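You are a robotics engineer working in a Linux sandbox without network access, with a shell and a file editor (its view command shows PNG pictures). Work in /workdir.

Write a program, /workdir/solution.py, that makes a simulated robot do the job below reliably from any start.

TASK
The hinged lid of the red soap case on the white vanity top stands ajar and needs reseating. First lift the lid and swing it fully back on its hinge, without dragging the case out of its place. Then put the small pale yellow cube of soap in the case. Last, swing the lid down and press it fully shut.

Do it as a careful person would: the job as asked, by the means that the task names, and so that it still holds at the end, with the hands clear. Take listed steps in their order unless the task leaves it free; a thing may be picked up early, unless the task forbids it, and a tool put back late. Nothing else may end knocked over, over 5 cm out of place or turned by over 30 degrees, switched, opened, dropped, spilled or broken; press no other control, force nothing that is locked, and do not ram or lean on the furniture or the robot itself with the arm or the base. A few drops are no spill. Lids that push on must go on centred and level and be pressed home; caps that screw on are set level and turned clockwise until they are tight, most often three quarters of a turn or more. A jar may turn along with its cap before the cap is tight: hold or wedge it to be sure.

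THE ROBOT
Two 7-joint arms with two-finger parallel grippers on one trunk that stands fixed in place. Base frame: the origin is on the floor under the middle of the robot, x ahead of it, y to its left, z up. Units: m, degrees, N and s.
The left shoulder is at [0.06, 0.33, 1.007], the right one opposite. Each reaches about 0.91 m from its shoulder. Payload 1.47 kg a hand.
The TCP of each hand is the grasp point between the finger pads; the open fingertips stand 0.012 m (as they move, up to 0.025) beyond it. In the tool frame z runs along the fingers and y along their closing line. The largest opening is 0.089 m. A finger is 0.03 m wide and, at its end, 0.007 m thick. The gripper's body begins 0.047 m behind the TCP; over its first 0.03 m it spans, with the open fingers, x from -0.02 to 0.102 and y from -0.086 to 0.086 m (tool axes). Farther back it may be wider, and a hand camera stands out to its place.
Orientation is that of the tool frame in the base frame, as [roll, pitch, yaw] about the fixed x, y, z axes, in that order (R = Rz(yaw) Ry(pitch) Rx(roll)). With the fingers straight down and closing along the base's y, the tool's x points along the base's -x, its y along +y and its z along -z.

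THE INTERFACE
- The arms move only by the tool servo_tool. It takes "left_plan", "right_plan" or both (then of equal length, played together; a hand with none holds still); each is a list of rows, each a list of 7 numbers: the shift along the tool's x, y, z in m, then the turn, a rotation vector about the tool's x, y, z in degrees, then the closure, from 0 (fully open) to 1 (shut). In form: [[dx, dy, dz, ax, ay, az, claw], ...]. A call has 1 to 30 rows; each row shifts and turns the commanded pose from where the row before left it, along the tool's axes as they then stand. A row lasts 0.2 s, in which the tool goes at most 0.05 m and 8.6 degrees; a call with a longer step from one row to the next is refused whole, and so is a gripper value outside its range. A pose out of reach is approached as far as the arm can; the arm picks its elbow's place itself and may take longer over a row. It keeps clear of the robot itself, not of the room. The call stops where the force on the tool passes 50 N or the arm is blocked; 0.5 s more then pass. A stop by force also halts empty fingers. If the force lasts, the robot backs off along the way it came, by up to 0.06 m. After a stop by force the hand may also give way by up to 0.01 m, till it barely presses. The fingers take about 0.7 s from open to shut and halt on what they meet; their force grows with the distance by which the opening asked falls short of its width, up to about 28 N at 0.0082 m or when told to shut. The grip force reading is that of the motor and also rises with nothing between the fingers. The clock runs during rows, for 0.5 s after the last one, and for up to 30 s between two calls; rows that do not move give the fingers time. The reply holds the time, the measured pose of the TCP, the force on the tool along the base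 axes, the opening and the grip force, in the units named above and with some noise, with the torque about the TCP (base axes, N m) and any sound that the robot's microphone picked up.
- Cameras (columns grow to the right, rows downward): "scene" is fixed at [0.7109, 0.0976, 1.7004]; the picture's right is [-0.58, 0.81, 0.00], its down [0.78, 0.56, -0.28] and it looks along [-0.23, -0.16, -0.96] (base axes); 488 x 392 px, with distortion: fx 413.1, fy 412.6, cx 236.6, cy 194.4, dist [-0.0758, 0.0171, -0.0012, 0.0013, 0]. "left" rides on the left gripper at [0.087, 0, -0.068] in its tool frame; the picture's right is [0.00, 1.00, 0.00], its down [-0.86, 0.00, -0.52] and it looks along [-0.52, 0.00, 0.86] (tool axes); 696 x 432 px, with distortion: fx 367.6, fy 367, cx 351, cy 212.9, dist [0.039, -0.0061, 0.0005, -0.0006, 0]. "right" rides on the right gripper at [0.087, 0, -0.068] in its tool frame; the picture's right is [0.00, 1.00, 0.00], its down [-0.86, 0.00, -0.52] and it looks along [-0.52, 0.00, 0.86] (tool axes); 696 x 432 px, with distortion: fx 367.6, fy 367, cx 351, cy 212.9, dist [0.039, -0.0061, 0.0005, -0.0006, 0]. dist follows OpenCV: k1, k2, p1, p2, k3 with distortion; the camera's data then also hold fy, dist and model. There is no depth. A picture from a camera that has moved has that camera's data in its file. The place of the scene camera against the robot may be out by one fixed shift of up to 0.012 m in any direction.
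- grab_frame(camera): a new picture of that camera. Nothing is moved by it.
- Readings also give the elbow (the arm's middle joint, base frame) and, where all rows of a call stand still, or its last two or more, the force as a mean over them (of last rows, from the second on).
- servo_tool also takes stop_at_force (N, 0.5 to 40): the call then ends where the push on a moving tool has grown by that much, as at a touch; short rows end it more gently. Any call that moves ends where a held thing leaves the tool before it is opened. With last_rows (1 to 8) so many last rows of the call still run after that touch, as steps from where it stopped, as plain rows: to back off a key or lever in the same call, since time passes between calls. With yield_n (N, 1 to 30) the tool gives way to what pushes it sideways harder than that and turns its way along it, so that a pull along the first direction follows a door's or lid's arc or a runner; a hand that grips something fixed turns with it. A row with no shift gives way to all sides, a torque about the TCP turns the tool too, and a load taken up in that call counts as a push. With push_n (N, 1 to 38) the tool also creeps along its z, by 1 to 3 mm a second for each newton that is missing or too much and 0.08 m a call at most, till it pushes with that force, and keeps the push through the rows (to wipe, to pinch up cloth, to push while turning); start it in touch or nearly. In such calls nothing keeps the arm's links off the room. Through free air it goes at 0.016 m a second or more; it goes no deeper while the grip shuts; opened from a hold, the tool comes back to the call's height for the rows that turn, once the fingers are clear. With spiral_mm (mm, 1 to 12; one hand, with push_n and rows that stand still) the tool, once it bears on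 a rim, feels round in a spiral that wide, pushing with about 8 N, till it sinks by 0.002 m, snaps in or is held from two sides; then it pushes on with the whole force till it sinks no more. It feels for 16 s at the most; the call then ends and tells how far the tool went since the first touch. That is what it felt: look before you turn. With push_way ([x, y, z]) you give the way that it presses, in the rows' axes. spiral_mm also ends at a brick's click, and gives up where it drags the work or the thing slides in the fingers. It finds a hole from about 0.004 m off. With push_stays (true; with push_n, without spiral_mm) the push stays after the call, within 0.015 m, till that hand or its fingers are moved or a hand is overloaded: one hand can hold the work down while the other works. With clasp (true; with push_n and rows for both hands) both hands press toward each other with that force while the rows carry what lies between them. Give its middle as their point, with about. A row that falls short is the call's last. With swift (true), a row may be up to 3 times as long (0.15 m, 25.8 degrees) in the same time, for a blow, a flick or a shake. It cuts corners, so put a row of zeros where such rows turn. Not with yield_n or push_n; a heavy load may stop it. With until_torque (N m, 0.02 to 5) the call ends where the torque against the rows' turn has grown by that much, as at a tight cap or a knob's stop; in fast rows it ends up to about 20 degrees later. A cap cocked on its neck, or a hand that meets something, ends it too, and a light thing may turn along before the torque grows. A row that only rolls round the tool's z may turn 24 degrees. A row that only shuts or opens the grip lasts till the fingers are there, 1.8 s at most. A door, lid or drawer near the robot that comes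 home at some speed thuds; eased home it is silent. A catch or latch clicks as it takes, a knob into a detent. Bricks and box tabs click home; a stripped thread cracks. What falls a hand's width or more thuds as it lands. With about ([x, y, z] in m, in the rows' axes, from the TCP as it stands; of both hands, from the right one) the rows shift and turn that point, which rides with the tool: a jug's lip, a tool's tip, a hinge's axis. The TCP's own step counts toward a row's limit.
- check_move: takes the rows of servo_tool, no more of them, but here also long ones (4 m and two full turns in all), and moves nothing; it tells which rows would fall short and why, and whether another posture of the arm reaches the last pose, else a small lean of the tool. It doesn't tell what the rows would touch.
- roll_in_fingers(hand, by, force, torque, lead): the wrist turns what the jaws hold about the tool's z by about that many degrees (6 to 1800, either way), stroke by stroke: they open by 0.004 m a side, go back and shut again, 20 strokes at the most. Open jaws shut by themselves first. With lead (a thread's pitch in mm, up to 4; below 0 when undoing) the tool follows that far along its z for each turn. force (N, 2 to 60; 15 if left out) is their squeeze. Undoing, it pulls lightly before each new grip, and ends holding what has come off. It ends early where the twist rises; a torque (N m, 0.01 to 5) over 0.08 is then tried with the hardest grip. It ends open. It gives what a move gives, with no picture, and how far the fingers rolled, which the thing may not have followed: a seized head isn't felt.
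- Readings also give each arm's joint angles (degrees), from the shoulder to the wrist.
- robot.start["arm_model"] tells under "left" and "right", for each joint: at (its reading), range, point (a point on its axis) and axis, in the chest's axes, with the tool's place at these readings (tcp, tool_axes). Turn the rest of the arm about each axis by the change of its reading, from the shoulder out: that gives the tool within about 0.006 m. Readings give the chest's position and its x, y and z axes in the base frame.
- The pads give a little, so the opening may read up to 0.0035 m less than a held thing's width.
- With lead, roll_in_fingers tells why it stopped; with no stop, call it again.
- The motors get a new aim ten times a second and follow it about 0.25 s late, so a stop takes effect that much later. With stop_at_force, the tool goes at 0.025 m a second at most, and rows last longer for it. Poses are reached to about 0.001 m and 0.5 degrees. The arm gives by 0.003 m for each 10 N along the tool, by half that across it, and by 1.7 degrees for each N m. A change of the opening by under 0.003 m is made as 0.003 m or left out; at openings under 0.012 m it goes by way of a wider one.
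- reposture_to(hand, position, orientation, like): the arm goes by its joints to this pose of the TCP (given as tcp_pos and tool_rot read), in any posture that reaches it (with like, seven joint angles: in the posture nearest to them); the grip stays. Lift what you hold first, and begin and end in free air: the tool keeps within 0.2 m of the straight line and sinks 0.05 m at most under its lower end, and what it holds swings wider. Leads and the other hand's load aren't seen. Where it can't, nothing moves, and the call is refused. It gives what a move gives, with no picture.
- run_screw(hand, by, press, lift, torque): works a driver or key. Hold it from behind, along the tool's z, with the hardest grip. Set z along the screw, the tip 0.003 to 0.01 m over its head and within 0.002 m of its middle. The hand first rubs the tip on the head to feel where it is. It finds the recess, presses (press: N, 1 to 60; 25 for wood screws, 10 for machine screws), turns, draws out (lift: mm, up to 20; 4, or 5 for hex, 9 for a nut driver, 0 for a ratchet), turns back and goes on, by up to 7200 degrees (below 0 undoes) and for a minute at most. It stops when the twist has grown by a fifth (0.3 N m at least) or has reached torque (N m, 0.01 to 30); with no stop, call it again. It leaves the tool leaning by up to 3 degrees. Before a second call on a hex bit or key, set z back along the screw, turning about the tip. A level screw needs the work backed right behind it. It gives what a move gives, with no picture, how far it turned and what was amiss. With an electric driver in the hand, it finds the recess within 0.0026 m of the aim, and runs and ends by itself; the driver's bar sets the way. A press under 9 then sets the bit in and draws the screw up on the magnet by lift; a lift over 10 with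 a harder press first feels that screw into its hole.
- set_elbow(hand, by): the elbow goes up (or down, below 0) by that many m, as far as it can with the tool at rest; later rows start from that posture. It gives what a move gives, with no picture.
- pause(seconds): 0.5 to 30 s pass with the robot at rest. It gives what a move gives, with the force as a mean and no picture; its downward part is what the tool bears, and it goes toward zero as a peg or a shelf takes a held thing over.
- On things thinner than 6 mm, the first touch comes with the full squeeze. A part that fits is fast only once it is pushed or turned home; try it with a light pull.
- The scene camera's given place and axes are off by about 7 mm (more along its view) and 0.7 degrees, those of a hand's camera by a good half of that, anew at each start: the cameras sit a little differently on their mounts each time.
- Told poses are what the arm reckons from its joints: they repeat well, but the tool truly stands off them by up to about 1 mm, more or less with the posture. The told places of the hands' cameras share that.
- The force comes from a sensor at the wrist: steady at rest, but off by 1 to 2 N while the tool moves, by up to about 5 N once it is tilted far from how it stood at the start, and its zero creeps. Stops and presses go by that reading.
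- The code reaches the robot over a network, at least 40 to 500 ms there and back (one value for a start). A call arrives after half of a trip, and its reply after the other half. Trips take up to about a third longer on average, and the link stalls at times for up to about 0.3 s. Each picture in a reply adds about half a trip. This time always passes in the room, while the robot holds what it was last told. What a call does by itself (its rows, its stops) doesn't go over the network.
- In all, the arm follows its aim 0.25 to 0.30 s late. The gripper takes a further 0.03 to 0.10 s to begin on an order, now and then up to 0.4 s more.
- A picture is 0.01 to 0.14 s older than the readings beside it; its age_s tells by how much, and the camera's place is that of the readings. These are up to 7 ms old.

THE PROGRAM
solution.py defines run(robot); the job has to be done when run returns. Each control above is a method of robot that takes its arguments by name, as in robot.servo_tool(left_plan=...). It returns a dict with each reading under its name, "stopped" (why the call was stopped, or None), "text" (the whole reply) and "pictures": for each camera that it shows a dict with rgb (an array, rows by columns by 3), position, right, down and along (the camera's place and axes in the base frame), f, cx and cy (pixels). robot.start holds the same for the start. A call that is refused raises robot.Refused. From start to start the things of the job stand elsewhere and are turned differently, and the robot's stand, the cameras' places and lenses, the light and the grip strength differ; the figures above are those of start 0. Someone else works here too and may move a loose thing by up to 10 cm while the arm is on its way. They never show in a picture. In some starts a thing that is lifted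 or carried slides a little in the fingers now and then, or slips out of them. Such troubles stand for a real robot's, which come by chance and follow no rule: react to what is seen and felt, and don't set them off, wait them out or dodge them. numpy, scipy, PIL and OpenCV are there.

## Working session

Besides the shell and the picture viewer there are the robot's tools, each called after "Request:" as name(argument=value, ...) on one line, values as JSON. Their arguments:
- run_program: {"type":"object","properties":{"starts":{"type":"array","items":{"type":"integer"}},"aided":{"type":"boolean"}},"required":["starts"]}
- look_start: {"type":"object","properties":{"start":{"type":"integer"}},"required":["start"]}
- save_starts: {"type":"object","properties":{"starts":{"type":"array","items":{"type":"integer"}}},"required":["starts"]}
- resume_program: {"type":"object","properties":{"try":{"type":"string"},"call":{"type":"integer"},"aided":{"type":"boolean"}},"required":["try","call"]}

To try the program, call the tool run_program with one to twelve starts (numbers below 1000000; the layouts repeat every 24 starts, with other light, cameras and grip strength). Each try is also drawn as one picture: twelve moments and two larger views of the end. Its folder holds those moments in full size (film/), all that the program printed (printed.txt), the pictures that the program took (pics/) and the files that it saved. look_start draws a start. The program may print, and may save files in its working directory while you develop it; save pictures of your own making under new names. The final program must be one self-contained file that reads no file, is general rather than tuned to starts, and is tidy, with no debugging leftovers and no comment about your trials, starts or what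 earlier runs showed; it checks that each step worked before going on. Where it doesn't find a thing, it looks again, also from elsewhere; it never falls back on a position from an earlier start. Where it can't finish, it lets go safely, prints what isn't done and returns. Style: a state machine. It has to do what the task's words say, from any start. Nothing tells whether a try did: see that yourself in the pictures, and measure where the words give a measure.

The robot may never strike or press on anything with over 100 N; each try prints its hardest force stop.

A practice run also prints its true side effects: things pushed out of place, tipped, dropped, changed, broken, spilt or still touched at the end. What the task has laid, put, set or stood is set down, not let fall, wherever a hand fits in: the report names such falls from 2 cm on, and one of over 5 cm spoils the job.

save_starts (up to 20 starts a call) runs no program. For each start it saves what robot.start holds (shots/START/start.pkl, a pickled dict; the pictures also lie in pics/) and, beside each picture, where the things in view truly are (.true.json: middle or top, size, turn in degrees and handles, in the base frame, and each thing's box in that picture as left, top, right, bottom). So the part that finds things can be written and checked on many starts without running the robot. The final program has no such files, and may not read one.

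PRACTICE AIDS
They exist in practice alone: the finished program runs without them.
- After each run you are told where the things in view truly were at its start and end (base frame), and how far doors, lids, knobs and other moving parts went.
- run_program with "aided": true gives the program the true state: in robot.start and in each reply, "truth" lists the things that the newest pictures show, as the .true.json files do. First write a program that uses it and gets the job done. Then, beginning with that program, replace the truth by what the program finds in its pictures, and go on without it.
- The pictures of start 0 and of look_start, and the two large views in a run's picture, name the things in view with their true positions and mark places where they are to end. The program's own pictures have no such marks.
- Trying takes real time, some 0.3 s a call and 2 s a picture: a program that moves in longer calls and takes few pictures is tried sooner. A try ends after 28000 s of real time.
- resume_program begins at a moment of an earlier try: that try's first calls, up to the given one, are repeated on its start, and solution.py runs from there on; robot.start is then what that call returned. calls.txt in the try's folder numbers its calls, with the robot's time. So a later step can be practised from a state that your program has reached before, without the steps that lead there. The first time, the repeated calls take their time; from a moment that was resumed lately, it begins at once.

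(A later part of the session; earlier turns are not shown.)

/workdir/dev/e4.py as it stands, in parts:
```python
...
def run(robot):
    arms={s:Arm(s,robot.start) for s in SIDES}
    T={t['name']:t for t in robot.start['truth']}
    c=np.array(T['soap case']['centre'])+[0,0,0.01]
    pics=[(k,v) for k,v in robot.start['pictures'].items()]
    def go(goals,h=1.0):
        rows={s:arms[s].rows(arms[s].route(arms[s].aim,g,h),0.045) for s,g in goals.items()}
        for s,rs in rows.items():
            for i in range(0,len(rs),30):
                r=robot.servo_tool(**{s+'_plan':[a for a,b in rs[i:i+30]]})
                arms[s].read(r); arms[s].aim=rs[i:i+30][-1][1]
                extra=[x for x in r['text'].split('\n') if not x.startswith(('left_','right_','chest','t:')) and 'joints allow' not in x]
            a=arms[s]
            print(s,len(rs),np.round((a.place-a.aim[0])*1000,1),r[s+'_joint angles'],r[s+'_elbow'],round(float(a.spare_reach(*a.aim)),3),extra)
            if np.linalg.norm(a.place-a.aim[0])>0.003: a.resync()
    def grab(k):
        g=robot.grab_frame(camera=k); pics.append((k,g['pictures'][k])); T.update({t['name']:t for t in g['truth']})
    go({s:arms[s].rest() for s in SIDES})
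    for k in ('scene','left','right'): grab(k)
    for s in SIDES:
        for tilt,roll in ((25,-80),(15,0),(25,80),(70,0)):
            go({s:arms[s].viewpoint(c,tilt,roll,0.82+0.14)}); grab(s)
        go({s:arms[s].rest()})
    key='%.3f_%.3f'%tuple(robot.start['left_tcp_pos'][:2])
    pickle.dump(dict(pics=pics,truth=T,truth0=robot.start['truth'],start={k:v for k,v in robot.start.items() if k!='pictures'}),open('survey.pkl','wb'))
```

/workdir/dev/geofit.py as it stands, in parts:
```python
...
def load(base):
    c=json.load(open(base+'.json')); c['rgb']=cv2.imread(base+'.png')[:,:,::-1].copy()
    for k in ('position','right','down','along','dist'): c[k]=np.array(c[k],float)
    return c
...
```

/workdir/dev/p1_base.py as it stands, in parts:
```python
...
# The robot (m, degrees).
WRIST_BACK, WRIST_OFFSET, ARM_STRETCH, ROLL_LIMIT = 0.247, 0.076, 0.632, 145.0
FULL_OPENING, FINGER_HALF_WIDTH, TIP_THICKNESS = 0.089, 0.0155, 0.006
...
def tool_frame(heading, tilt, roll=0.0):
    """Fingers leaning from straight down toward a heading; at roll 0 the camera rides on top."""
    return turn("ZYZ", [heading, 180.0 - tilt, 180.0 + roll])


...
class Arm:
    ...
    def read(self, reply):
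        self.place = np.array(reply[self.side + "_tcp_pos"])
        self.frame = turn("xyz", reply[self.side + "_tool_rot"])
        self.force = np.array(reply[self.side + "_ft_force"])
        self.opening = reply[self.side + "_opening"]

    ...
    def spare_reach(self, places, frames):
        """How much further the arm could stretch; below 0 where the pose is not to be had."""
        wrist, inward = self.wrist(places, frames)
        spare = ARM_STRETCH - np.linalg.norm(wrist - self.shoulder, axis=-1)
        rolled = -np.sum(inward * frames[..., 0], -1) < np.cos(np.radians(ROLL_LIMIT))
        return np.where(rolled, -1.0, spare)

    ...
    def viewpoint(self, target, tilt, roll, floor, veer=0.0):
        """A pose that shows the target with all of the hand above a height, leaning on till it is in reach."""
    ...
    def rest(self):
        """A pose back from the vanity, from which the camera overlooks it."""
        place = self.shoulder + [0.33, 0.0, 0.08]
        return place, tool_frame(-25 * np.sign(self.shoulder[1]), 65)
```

```bash
cd /workdir && cat dev/e3.py dev/explib.py && ls runs/009_start5 runs/009_start5/pics && cat runs/009_start5/printed.txt runs/009_start6/printed.txt && python -c "
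import cv2,numpy as np,pickle
for s in (5,6):
    d=pickle.load(open(f'runs/009_start{s}/survey.pkl','rb'))
    ims=[cv2.resize(p['rgb'][:,:,::-1],(464,288),interpolation=cv2.INTER_AREA) for k,p in d['pics']]
    print([k for k,p in d['pics']], d['pics'][-1][1].keys())
    while len(ims)%4: ims.append(ims[0]*0)
    cv2.imwrite(f'view/s{s}.png',np.vstack([np.hstack(ims[i:i+4]) for i in range(0,len(ims),4)]))
"
```

```text
def run(robot):
    x=X(robot); T=x.T(); h='left'
    c=np.array(T['soap case']['centre']); yaw=T['soap case']['yaw']
    f=np.array([np.sin(np.radians(yaw)),-np.cos(np.radians(yaw)),0]); a=np.cross(UP,f)
    H=c-0.034*f; H[2]=0.853
    Rh=orient(yaw+90,35,90)
    E=H+0.056*f+0.052*a-0.001*UP
    low=min([Rh@[0,s*0.007,0.0245] for s in(-1,1)],key=lambda v:v[2])
    ph=E-low
    travel(x,'right',ph+[0,0,0.11]+0.03*f,Rh,1)
    x.go('right',[(ph+0.006*UP+0.02*f,Rh),(ph+0.006*UP,Rh)],1,0.02)
    x.r=robot.servo_tool(right_plan=[[0,0,0,0,0,0,1]]*8,push_n=6,push_way=[float(v) for v in Rh.T@-UP],push_stays=True); x.show('right',ph)
    th=15; s=0.012; Rr=0.068
    R=orient(yaw-90,th,0)
    def tcp(phi):
        q=np.radians(phi); rad=np.cos(q)*f+np.sin(q)*UP; m=np.cos(q)*UP-np.sin(q)*f
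        E=H-0.028*a+0.010*m+(Rr*rad+s*R[:,2] if phi>90+th else (Rr-s)*rad)
        return E-R@[0.015 if phi>th else -0.015,0,0.0245]
    p0=tcp(133)-0.006*f
    travel(x,h,p0+[0,0,0.1],R,1)
    x.go(h,[(p0,R)],1,0.02)
    for e in range(130,39,-10):
        x.go(h,[(tcp(b),R) for b in np.arange(e+7.5,e-0.1,-2.5) if b<=133],1); print('    ',e,x.r['right_ft_force'])
    x.go('right',[(ph+0.004*UP,Rh),(ph+0.006*UP+0.03*f,Rh),(ph+0.1*UP+0.1*f,Rh)],1,0.02)
    for e in range(30,19,-10):
        x.go(h,[(tcp(b),R) for b in np.arange(e+7.5,e-0.1,-2.5) if b<=133],1); print('    ',e)
    p,_=pose(x.r,h)
    R=orient(yaw-90,th,0)
    low=R@[-0.015,0,0.0245]
    top=H+0.052*f+0.010*UP
    x.go(h,[(p+0.02*UP,R),(top-low+0.04*UP,R)],1)
    for d in [20,15,10,8,6,5,4,3,2,1,0,-1,-2,-3,-4]:
        x.go(h,[(top-low+d*0.001*UP,R)],1,0.002); print('    d',d)
    x.go(h,[(top-low+0.06*UP,R)],1,0.02)
    x.r=robot.pause(seconds=2);x.show(h,p)
    robot.grab_frame(camera=h)
    travel(x,h,np.array([0.45,0.3,1.05]),orient(0,0,0),1)
    for yw,tl in [(90,20),(180,0),(0,10)]:
        R1=orient(yw,tl,0); al=R1@[-0.52,0,0.856]
        p1=c+[0,0,0.01]-al*0.18-R1@[0.087,0,-0.068]; p1[2]=max(p1[2],0.94)
        travel(x,'right',p1,R1,0); robot.grab_frame(camera='right')
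    R1=orient(90,90+31,0)
    travel(x,'right',np.array([0.45,-0.1,1.1]),orient(90,60,0),0)
    travel(x,'right',np.array([0.45,-0.05,1.12]),R1,0)
    for az,cl in[(0,1),(0,0),(-90,0),(-90,0.7),(-90,1),(90,1)]:
        travel(x,'left',np.array([0.45,0.2,1.03]),orient(az,0,0),cl); x.r=robot.pause(seconds=0.5); robot.grab_frame(camera='right'); print(az,cl,x.r['left_tcp_pos'],x.r['left_tool_rot'],x.r['left_opening'],x.r['left_joint angles'])
import numpy as np
from scipy.spatial.transform import Rotation as Rot
UP=np.array([0,0,1.])
def pose(r,h):
    return np.array(r[h+'_tcp_pos']), Rot.from_euler('xyz',r[h+'_tool_rot'],degrees=True).as_matrix()
def rows_to(p,R,p1,R1,claw,step=0.045,ang=8.0):
    rv=Rot.from_matrix(R.T@R1).as_rotvec()
    n=int(max(1,np.ceil(np.linalg.norm(p1-p)/step),np.ceil(np.degrees(np.linalg.norm(rv))/ang)))
    rows=[]
    for i in range(n):
        Ri=R@Rot.from_rotvec(rv*i/n).as_matrix()
        rows.append([*(Ri.T@(p1-p)/n),*np.degrees(rv/n),claw])
    return [[float(x) for x in r] for r in rows]
def down(yaw,tilt=0):
    return Rot.from_euler('z',yaw,degrees=True).as_matrix()@np.diag([-1.,1,-1])@Rot.from_euler('y',tilt,degrees=True).as_matrix()
class X:
    def __init__(s,robot): s.robot=robot; s.r=robot.start
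    def T(s): return {t['name']:t for t in s.r['truth']}
    def go(s,h,poses,claw,step=0.045,**kw):
        p,R=pose(s.r,h); rows=[]
        for p1,R1 in poses:
            rows+=rows_to(p,R,p1,R1,claw,step); p,R=p1,R1
        for i in range(0,len(rows),30):
            s.r=s.robot.servo_tool(**{h+'_plan':rows[i:i+30]},**kw)
            if s.r['stopped']: break
        s.show(h,p)
    def show(s,h,p):
        T=s.T(); c=T.get('soap case',{}); l=T.get('soap case lid',{})
        extra=[x for x in s.r['text'].split('\n') if not x.startswith(('left_','right_','chest','t:')) and 'joints allow' not in x]
        print('err',np.round((pose(s.r,h)[0]-p)*1000,1),'F',s.r[h+'_ft_force'],'op',s.r[h+'_opening'],'case',c.get('centre'),c.get('yaw'),c.get('tilt'),'lid',l.get('now'),s.r['stopped'],extra)
def orient(az,tilt,roll):
    return Rot.from_euler('ZYZ',[az,180-tilt,180+roll],degrees=True).as_matrix()
def turn_via(R0,R1,h,n=8):
    """Orientation path that turns the camera round the far side."""
    def split(R):
        u=R[:,2]; ax=np.cross([0,0,-1],u); s=np.linalg.norm(ax)
        sw=ax/s*np.arctan2(s,-u[2]) if s>1e-9 else np.zeros(3)
        x=Rot.from_rotvec(-sw).apply(R[:,0]); a=np.degrees(np.arctan2(x[1],x[0]))
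        lo=-135 if h=='right' else -225
        return sw,(a-lo)%360+lo
    (s0,a0),(s1,a1)=split(R0),split(R1)
    return [Rot.from_rotvec(s0+(s1-s0)*t).as_matrix()@orient(a0+(a1-a0)*t,0,0) for t in np.linspace(0,1,n+1)[1:]]
def travel(x,h,p1,R1,claw):
    p,R=pose(x.r,h); Rs=turn_via(R,R1,h)
    x.go(h,[(p+(p1-p)*(i+1)/len(Rs),Ri) for i,Ri in enumerate(Rs)],claw)
    print('   q',x.r[h+'_joint angles'])
runs/009_start5:
calls.txt
film
film.png
pics
printed.txt
solution.py
survey.pkl

runs/009_start5/pics:
000_left.json
000_left.png
000_right.json
000_right.png
000_scene.json
000_scene.png
007_scene.json
007_scene.png
008_left.json
008_left.png
009_right.json
009_right.png
012_left.json
012_left.png
014_left.json
014_left.png
017_left.json
017_left.png
020_left.json
020_left.png
024_right.json
024_right.png
026_right.json
026_right.png
029_right.json
029_right.png
031_right.json
031_right.png
left 34 [-0.3  0.1  0.2] [15.1, -79.9, -32.4, 174.7, -1.0, 22.8, -34.4] [-0.2041, 0.43, 1.102] 0.465 []
right 34 [-0.4  0.9 -0.3] [2.3, -73.7, -14.6, 172.9, 39.4, 27.8, -60.9] [-0.2061, -0.354, 1.1381] 0.465 []
left 23 [ 0.6  0.4 -0.1] [12.6, 9.8, -9.6, 110.2, 5.0, 35.4, 73.6] [0.16, 0.317, 1.2869] 0.162 []
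left 15 [ 0.1 -0.1  2.1] [5.8, 24.0, 0.8, 88.4, -0.5, 52.4, 0.5] [0.226, 0.3119, 1.2531] 0.085 []
left 15 [-0.3  0.2 -0.5] [-1.5, 9.7, 11.6, 110.6, -5.5, 35.0, -73.0] [0.1598, 0.3222, 1.287] 0.162 []
left 20 [-0.3 -0.5  0.1] [6.9, -5.0, -0.1, 165.6, 0.6, -50.4, -0.3] [0.0869, 0.3271, 1.3031] 0.418 []
left 8 [-0.2 -0.9 -0.1] [30.9, -92.7, -51.1, 171.4, -50.4, 32.9, -1.2] [-0.172, 0.5159, 1.0259] 0.465 []
right 21 [0.4 0.3 0.6] [22.2, 48.5, 39.0, 63.1, -42.1, 44.2, -56.8] [0.2761, -0.206, 1.171] 0.028 []
right 15 [0.5 0.2 2.8] [26.0, 47.9, 24.4, 65.4, -29.3, 30.8, 15.3] [0.275, -0.201, 1.1681] 0.03 []
right 15 [-0.2  0.   0.1] [28.7, 43.0, 14.7, 65.6, -11.7, 37.7, 82.2] [0.2611, -0.205, 1.187] 0.028 []
right 19 [ 0.  -0.3  0.6] [72.7, 32.2, -42.4, 118.9, -20.5, -38.5, 34.2] [0.15, -0.1599, 1.2341] 0.202 []
right 17 [-0.7  0.2  1. ] [9.9, -76.9, -23.8, 174.0, 18.6, 24.1, -46.9] [-0.2069, -0.398, 1.1201] 0.465 []
left 34 [ 0.   0.6 -0.1] [18.6, -81.8, -38.1, 174.1, -14.2, 23.7, -26.1] [-0.1989, 0.451, 1.0901] 0.465 []
right 34 [0.6 0.2 0.5] [8.6, -75.5, -21.8, 173.4, 23.6, 24.8, -50.5] [-0.2061, -0.39, 1.128] 0.465 []
left 22 [-0.7  0.3 -0.4] [2.2, -21.8, 4.3, 143.6, 6.6, 33.2, 70.8] [-0.0001, 0.3279, 1.2989] 0.307 []
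left 15 [-0.1  0.2  0.6] [13.2, -6.9, -2.1, 127.9, -0.3, 43.9, 0.2] [0.0771, 0.3281, 1.3042] 0.234 []
left 15 [-0.4 -0.3  0. ] [25.6, -21.8, -9.8, 143.2, -10.5, 33.9, -67.6] [0.009, 0.364, 1.2979] 0.307 []
left 20 [ 1.8 -1.5 -0. ] [10.9, -66.6, -24.6, 176.0, -146.3, -2.2, 120.2] [-0.1812, 0.399, 1.1671] 0.581 []
left 7 [ 3.8 -3.5  0.9] [19.7, -49.0, -39.1, 145.1, -153.2, -29.4, 113.9] [-0.1121, 0.4271, 1.2301] 0.465 []
right 23 [-0.2  0.4 -0.2] [27.4, 28.2, 29.9, 87.8, -21.8, 43.6, -64.4] [0.2069, -0.2239, 1.2441] 0.086 []
right 15 [-0.3  1.   1. ] [38.6, 37.2, 15.1, 71.0, -11.8, 53.0, 5.8] [0.222, -0.184, 1.2101] 0.04 []
right 15 [0.7 0.7 0.9] [43.9, 25.3, 2.3, 88.1, 0.2, 41.6, 77.1] [0.1831, -0.2089, 1.249] 0.086 []
right 20 [0.  0.7 1. ] [40.0, 7.5, 9.3, 149.4, 1.7, -46.8, -1.9] [0.1229, -0.2661, 1.291] 0.337 []
right 15 [0.5 0.4 0.9] [24.5, -85.8, -45.1, 172.8, -33.2, 26.6, -12.9] [-0.188, -0.484, 1.0648] 0.465 []
['scene', 'right', 'left', 'scene', 'left', 'right', 'left', 'left', 'left', 'left', 'right', 'right', 'right', 'right'] dict_keys(['position', 'right', 'down', 'along', 'f', 'cx', 'cy', 'fy', 'dist', 'model', 'age_s', 'rgb'])
['scene', 'right', 'left', 'scene', 'left', 'right', 'left', 'left', 'left', 'left', 'right', 'right', 'right', 'right'] dict_keys(['position', 'right', 'down', 'along', 'f', 'cx', 'cy', 'fy', 'dist', 'model', 'age_s', 'rgb'])
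```

View /workdir/view/s5.png

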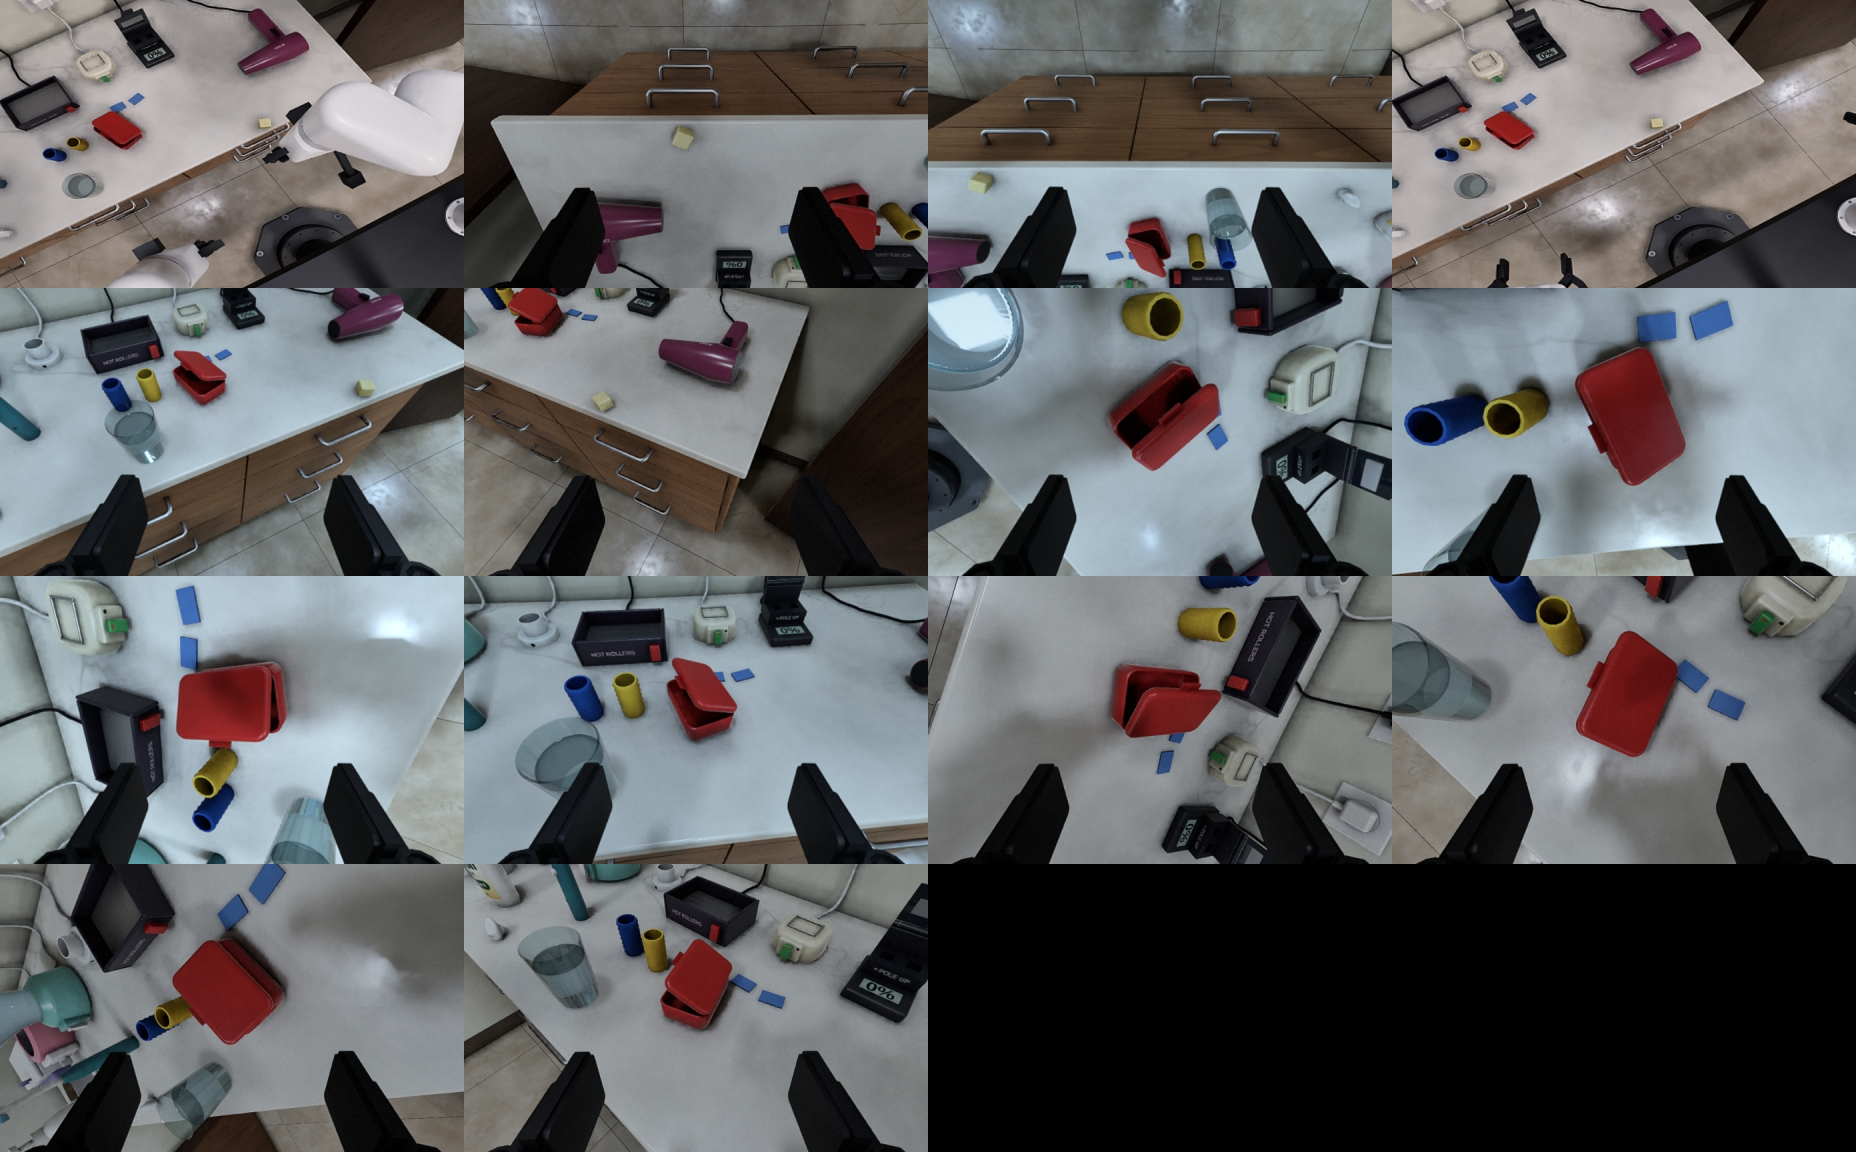

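View /workdir/view/s6.png

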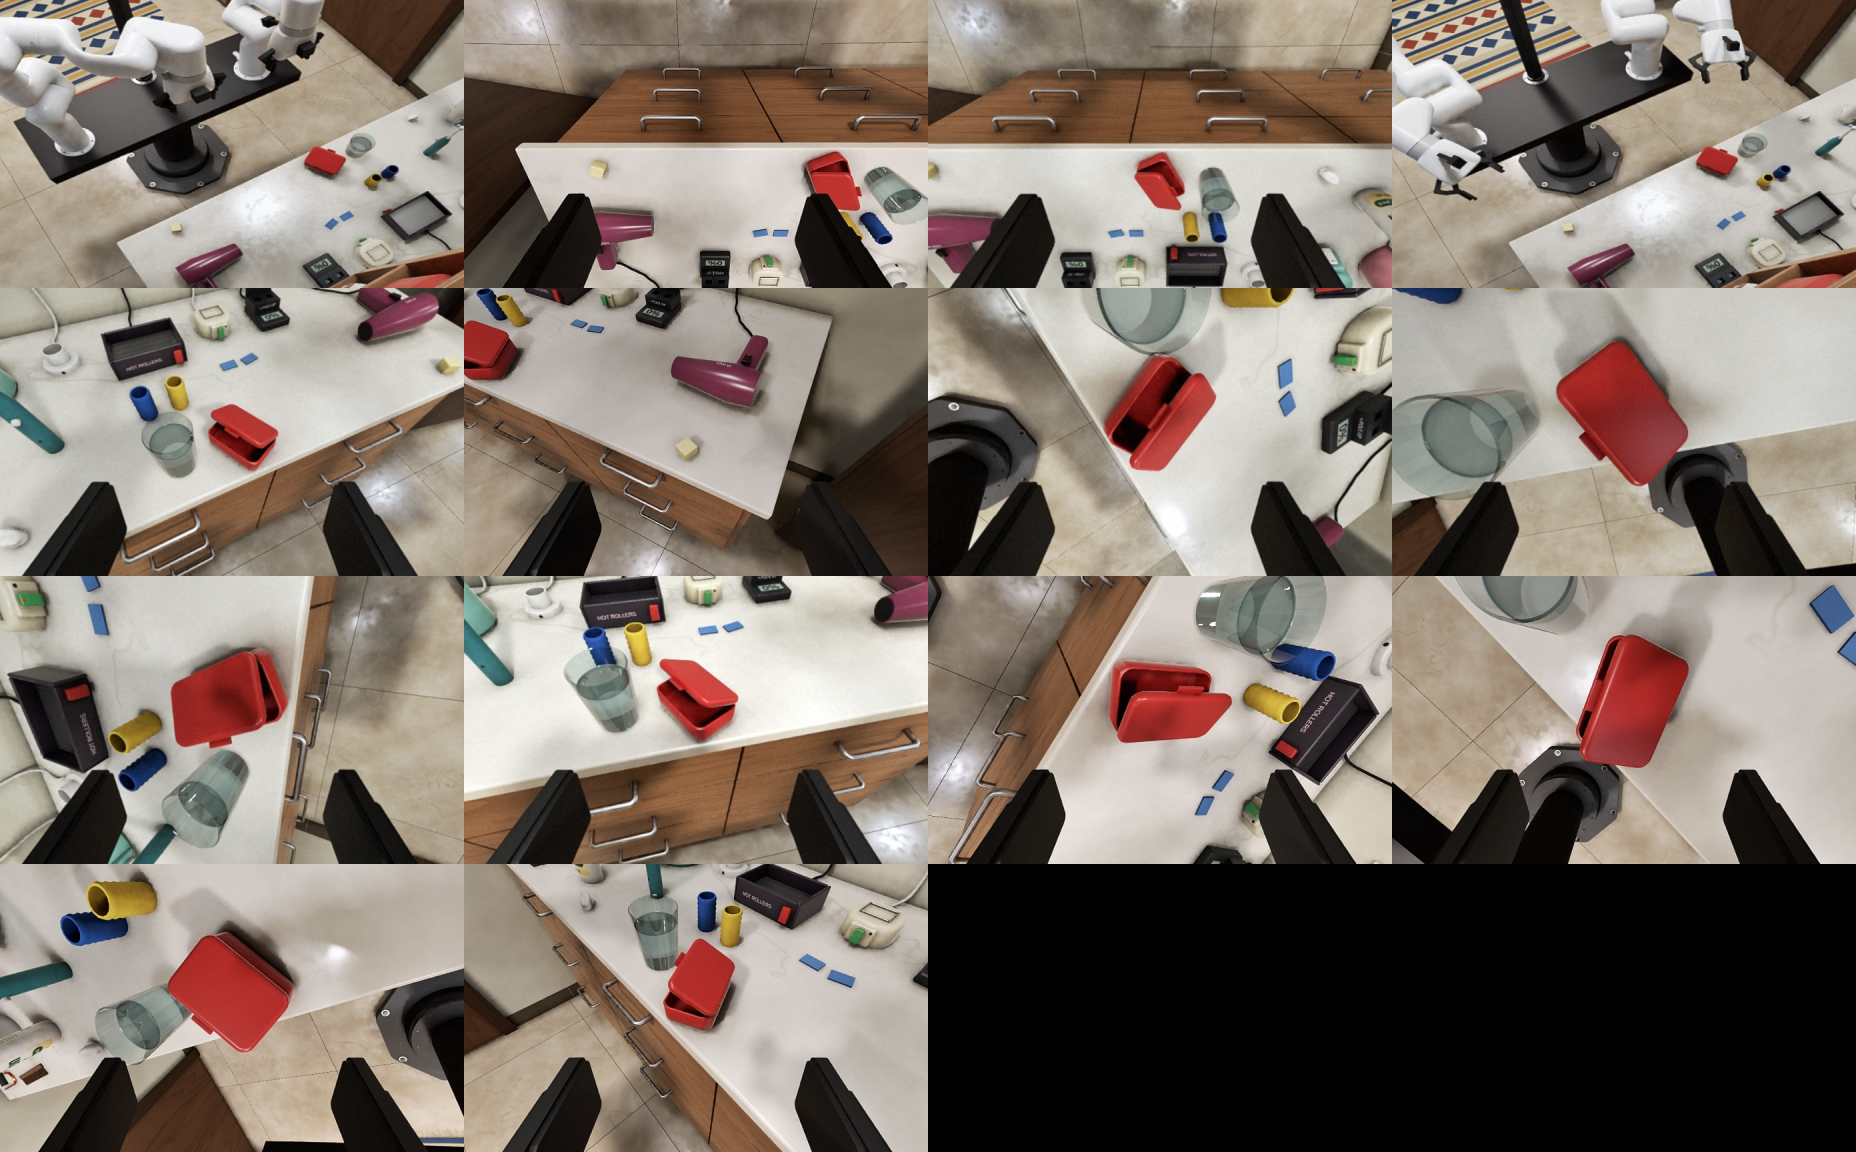

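```bash
cd /workdir && python -c "
import pickle,numpy as np
d=pickle.load(open('shots/0/start.pkl','rb'))
m=d['arm_model']['left']
for k,v in m.items(): print(k,v)
for s in range(24):
    d=pickle.load(open(f'shots/{s}/start.pkl','rb'))
    import json
    T={}
    for c in ('scene','left','right'):
        T.update({t['name']:t for t in json.load(open(f'shots/{s}/pics/000_{c}.true.json'))['things']})
    c=T['soap case'];q=T.get('soap cube',{})
    print(s,c['centre'][:2],'front',round((c['yaw']-90+180)%360-180),q.get('centre'),q.get('yaw'),[k for k in T if 'soap' not in k])
"
```

```text
at [62.44, -31.6, -24.34, 120.76, -12.34, 88.52, -138.54]
range [[-175.0, 175.0], [-116.0, 118.0], [-175.0, 175.0], [-3.0, 181.0], [-175.0, 175.0], [-95.0, 178.0], [-175.0, 175.0]]
point [[0.06, 0.33, 0.0], [0.06, 0.33, 0.0], [-0.011, 0.4661, 0.2496], [0.027, 0.44, 0.2746], [0.2952, 0.2235, 0.3416], [0.2952, 0.2235, 0.3416], [0.3519, 0.1727, 0.2446]]
axis [[0.0, 0.0, -1.0], [0.8865, 0.4627, 0.0], [0.2425, -0.4645, -0.8517], [0.6453, 0.7328, -0.2159], [-0.7465, 0.6649, 0.0254], [0.6651, 0.7468, -0.0023], [0.0011, 0.0021, 1.0]]
slides [False, False, False, False, False, False, False]
tcp [0.3517, 0.1724, 0.0948]
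tool_axes [[-1.0, 0.004, 0.0011], [0.004, 1.0, -0.0021], [-0.0011, -0.0021, -1.0]]
0 [0.721, 0.064] front -122 [0.619, -0.097, 0.832] 85.0 ['drinking glass']
1 [0.561, 0.028] front -101 [0.615, 0.15, 0.832] 30.0 ['drinking glass']
2 [0.633, 0.164] front 107 [0.74, -0.029, 0.832] -49.0 ['drinking glass', 'hair roller']
3 [0.609, 0.063] front -5 [0.604, -0.025, 0.832] -100.0 ['drinking glass', 'hair roller']
4 [0.65, -0.075] front 78 [0.57, -0.208, 0.832] -86.0 ['drinking glass']
5 [0.726, 0.254] front 107 [0.572, -0.044, 0.832] -25.0 ['drinking glass', 'hair dryer', 'hair dryer switch']
6 [0.558, 0.233] front 117 [0.541, -0.235, 0.832] -112.0 ['drinking glass']
7 [0.543, 0.096] front -90 [0.588, 0.195, 0.832] -158.0 ['drinking glass', 'hair roller', 'hair dryer']
8 [0.624, 0.161] front 160 [0.629, -0.011, 0.832] 172.0 ['drinking glass', 'tissue wad', 'toothbrush button', 'electric toothbrush', 'hair roller', 'lotion bottle']
9 [0.734, 0.031] front 134 [0.564, -0.214, 0.832] 140.0 ['hair dryer', 'hair dryer switch', 'drinking glass']
10 [0.65, 0.128] front -29 [0.567, -0.236, 0.832] -81.0 ['drinking glass', 'hair dryer']
11 [0.642, 0.163] front 94 [0.67, 0.068, 0.832] 81.0 ['drinking glass', 'brush head', 'hair roller', 'hair dryer', 'hair dryer switch', 'tissue wad', 'electric toothbrush']
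12 [0.543, 0.147] front -78 [0.786, -0.006, 0.832] 47.0 ['drinking glass', 'hair roller', 'tissue wad']
13 [0.633, 0.087] front -18 [0.777, 0.071, 0.832] -9.0 ['drinking glass', 'hair roller', 'hair dryer']
14 [0.706, -0.04] front 76 [0.775, 0.086, 0.832] 2.0 ['drinking glass', 'hair roller', 'mosquito mat', 'hair dryer', 'roller heater switch']
15 [0.729, 0.093] front -120 [0.616, 0.184, 0.832] 105.0 ['drinking glass']
16 [0.576, 0.145] front 71 [0.616, 0.011, 0.832] 3.0 ['drinking glass', 'hair dryer', 'hair roller']
17 [0.67, 0.027] front 83 [0.647, 0.182, 0.832] -178.0 ['drinking glass', 'hair dryer', 'hair roller']
18 [0.729, -0.004] front 99 [0.572, -0.226, 0.832] 101.0 ['drinking glass', 'hair roller', 'mosquito mat', 'hair dryer', 'roller heater switch']
19 [0.671, 0.273] front 95 [0.526, -0.053, 0.832] 86.0 ['drinking glass', 'tissue wad', 'hair roller', 'electric toothbrush', 'hair dryer', 'hair dryer switch']
20 [0.546, 0.08] front -128 [0.538, 0.174, 0.832] 146.0 ['drinking glass', 'hair roller', 'tissue wad']
21 [0.686, -0.11] front 135 [0.735, -0.016, 0.832] -63.0 ['drinking glass']
22 [0.623, -0.061] front -24 [0.657, 0.151, 0.832] -20.0 ['drinking glass', 'hair roller']
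23 [0.624, 0.122] front -10 [0.55, 0.24, 0.832] -130.0 ['hair dryer', 'hair dryer switch', 'drinking glass', 'mosquito mat']
```

```bash
cd /workdir && python - <<'E'
s=open('dev/p1_base.py').read()
s=s.replace("WRIST_BACK, WRIST_OFFSET, ARM_STRETCH, ROLL_LIMIT = 0.247, 0.076, 0.632, 145.0","WRIST_BACK, WRIST_OFFSET, ARM_STRETCH, ARM_FOLDED, ROLL_LIMIT = 0.247, 0.076, 0.632, 0.24, 145.0")
s=s.replace("""        spare = ARM_STRETCH - np.linalg.norm(wrist - self.shoulder, axis=-1)
""","""        length = np.linalg.norm(wrist - self.shoulder, axis=-1)
        spare = np.minimum(ARM_STRETCH - length, length - ARM_FOLDED)
""")
s=s.replace('"""How much further the arm could stretch; below 0 where the pose is not to be had."""','"""How much further the arm could stretch or fold; below 0 where the pose is not to be had."""')
s=s.replace("""        place = self.shoulder + [0.33, 0.0, 0.08]
        return place, tool_frame(-25 * np.sign(self.shoulder[1]), 65)""","""        return self.shoulder + [0.38, 0.0, 0.22], tool_frame(-25 * np.sign(self.shoulder[1]), 55)""")
open('dev/p1_base.py','w').write(s)
s=open('dev/e4.py').read()
s=s.replace("""        for tilt,roll in ((25,-80),(15,0),(25,80),(70,0)):
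            go({s:arms[s].viewpoint(c,tilt,roll,0.82+0.14)}); grab(s)""","""        for tilt,roll in ((10,-75),(25,0),(10,75)):
            go({s:arms[s].viewpoint(c,tilt,roll,0.82+0.24)}); grab(s)
        q=np.array(T['soap cube']['centre'])
        if (s=='left')==(q[1]>0):
            for tilt,roll in ((15,60),(15,-60)):
                go({s:arms[s].viewpoint(q,tilt,roll,0.82+0.14)}); grab(s)""")
s=s.replace("""            print(s,len(rs),np.round((a.place-a.aim[0])*1000,1),r[s+'_joint angles'],r[s+'_elbow'],round(float(a.spare_reach(*a.aim)),3),extra)
""","""            J.append(r[s+'_joint angles'])
            if extra or np.linalg.norm(a.place-a.aim[0])>0.004: print(s,len(rs),np.round((a.place-a.aim[0])*1000,1),r[s+'_joint angles'],round(float(a.spare_reach(*a.aim)),3),extra)
""").replace("    def go(","    J=[]\n    def go(")
s+="    print(np.round(np.min(J,0)),np.round(np.max(J,0)))\n"
open('dev/e4.py','w').write(s)
E
cat dev/p1_base.py dev/e4.py > solution.py
```

```text
(no output)
```

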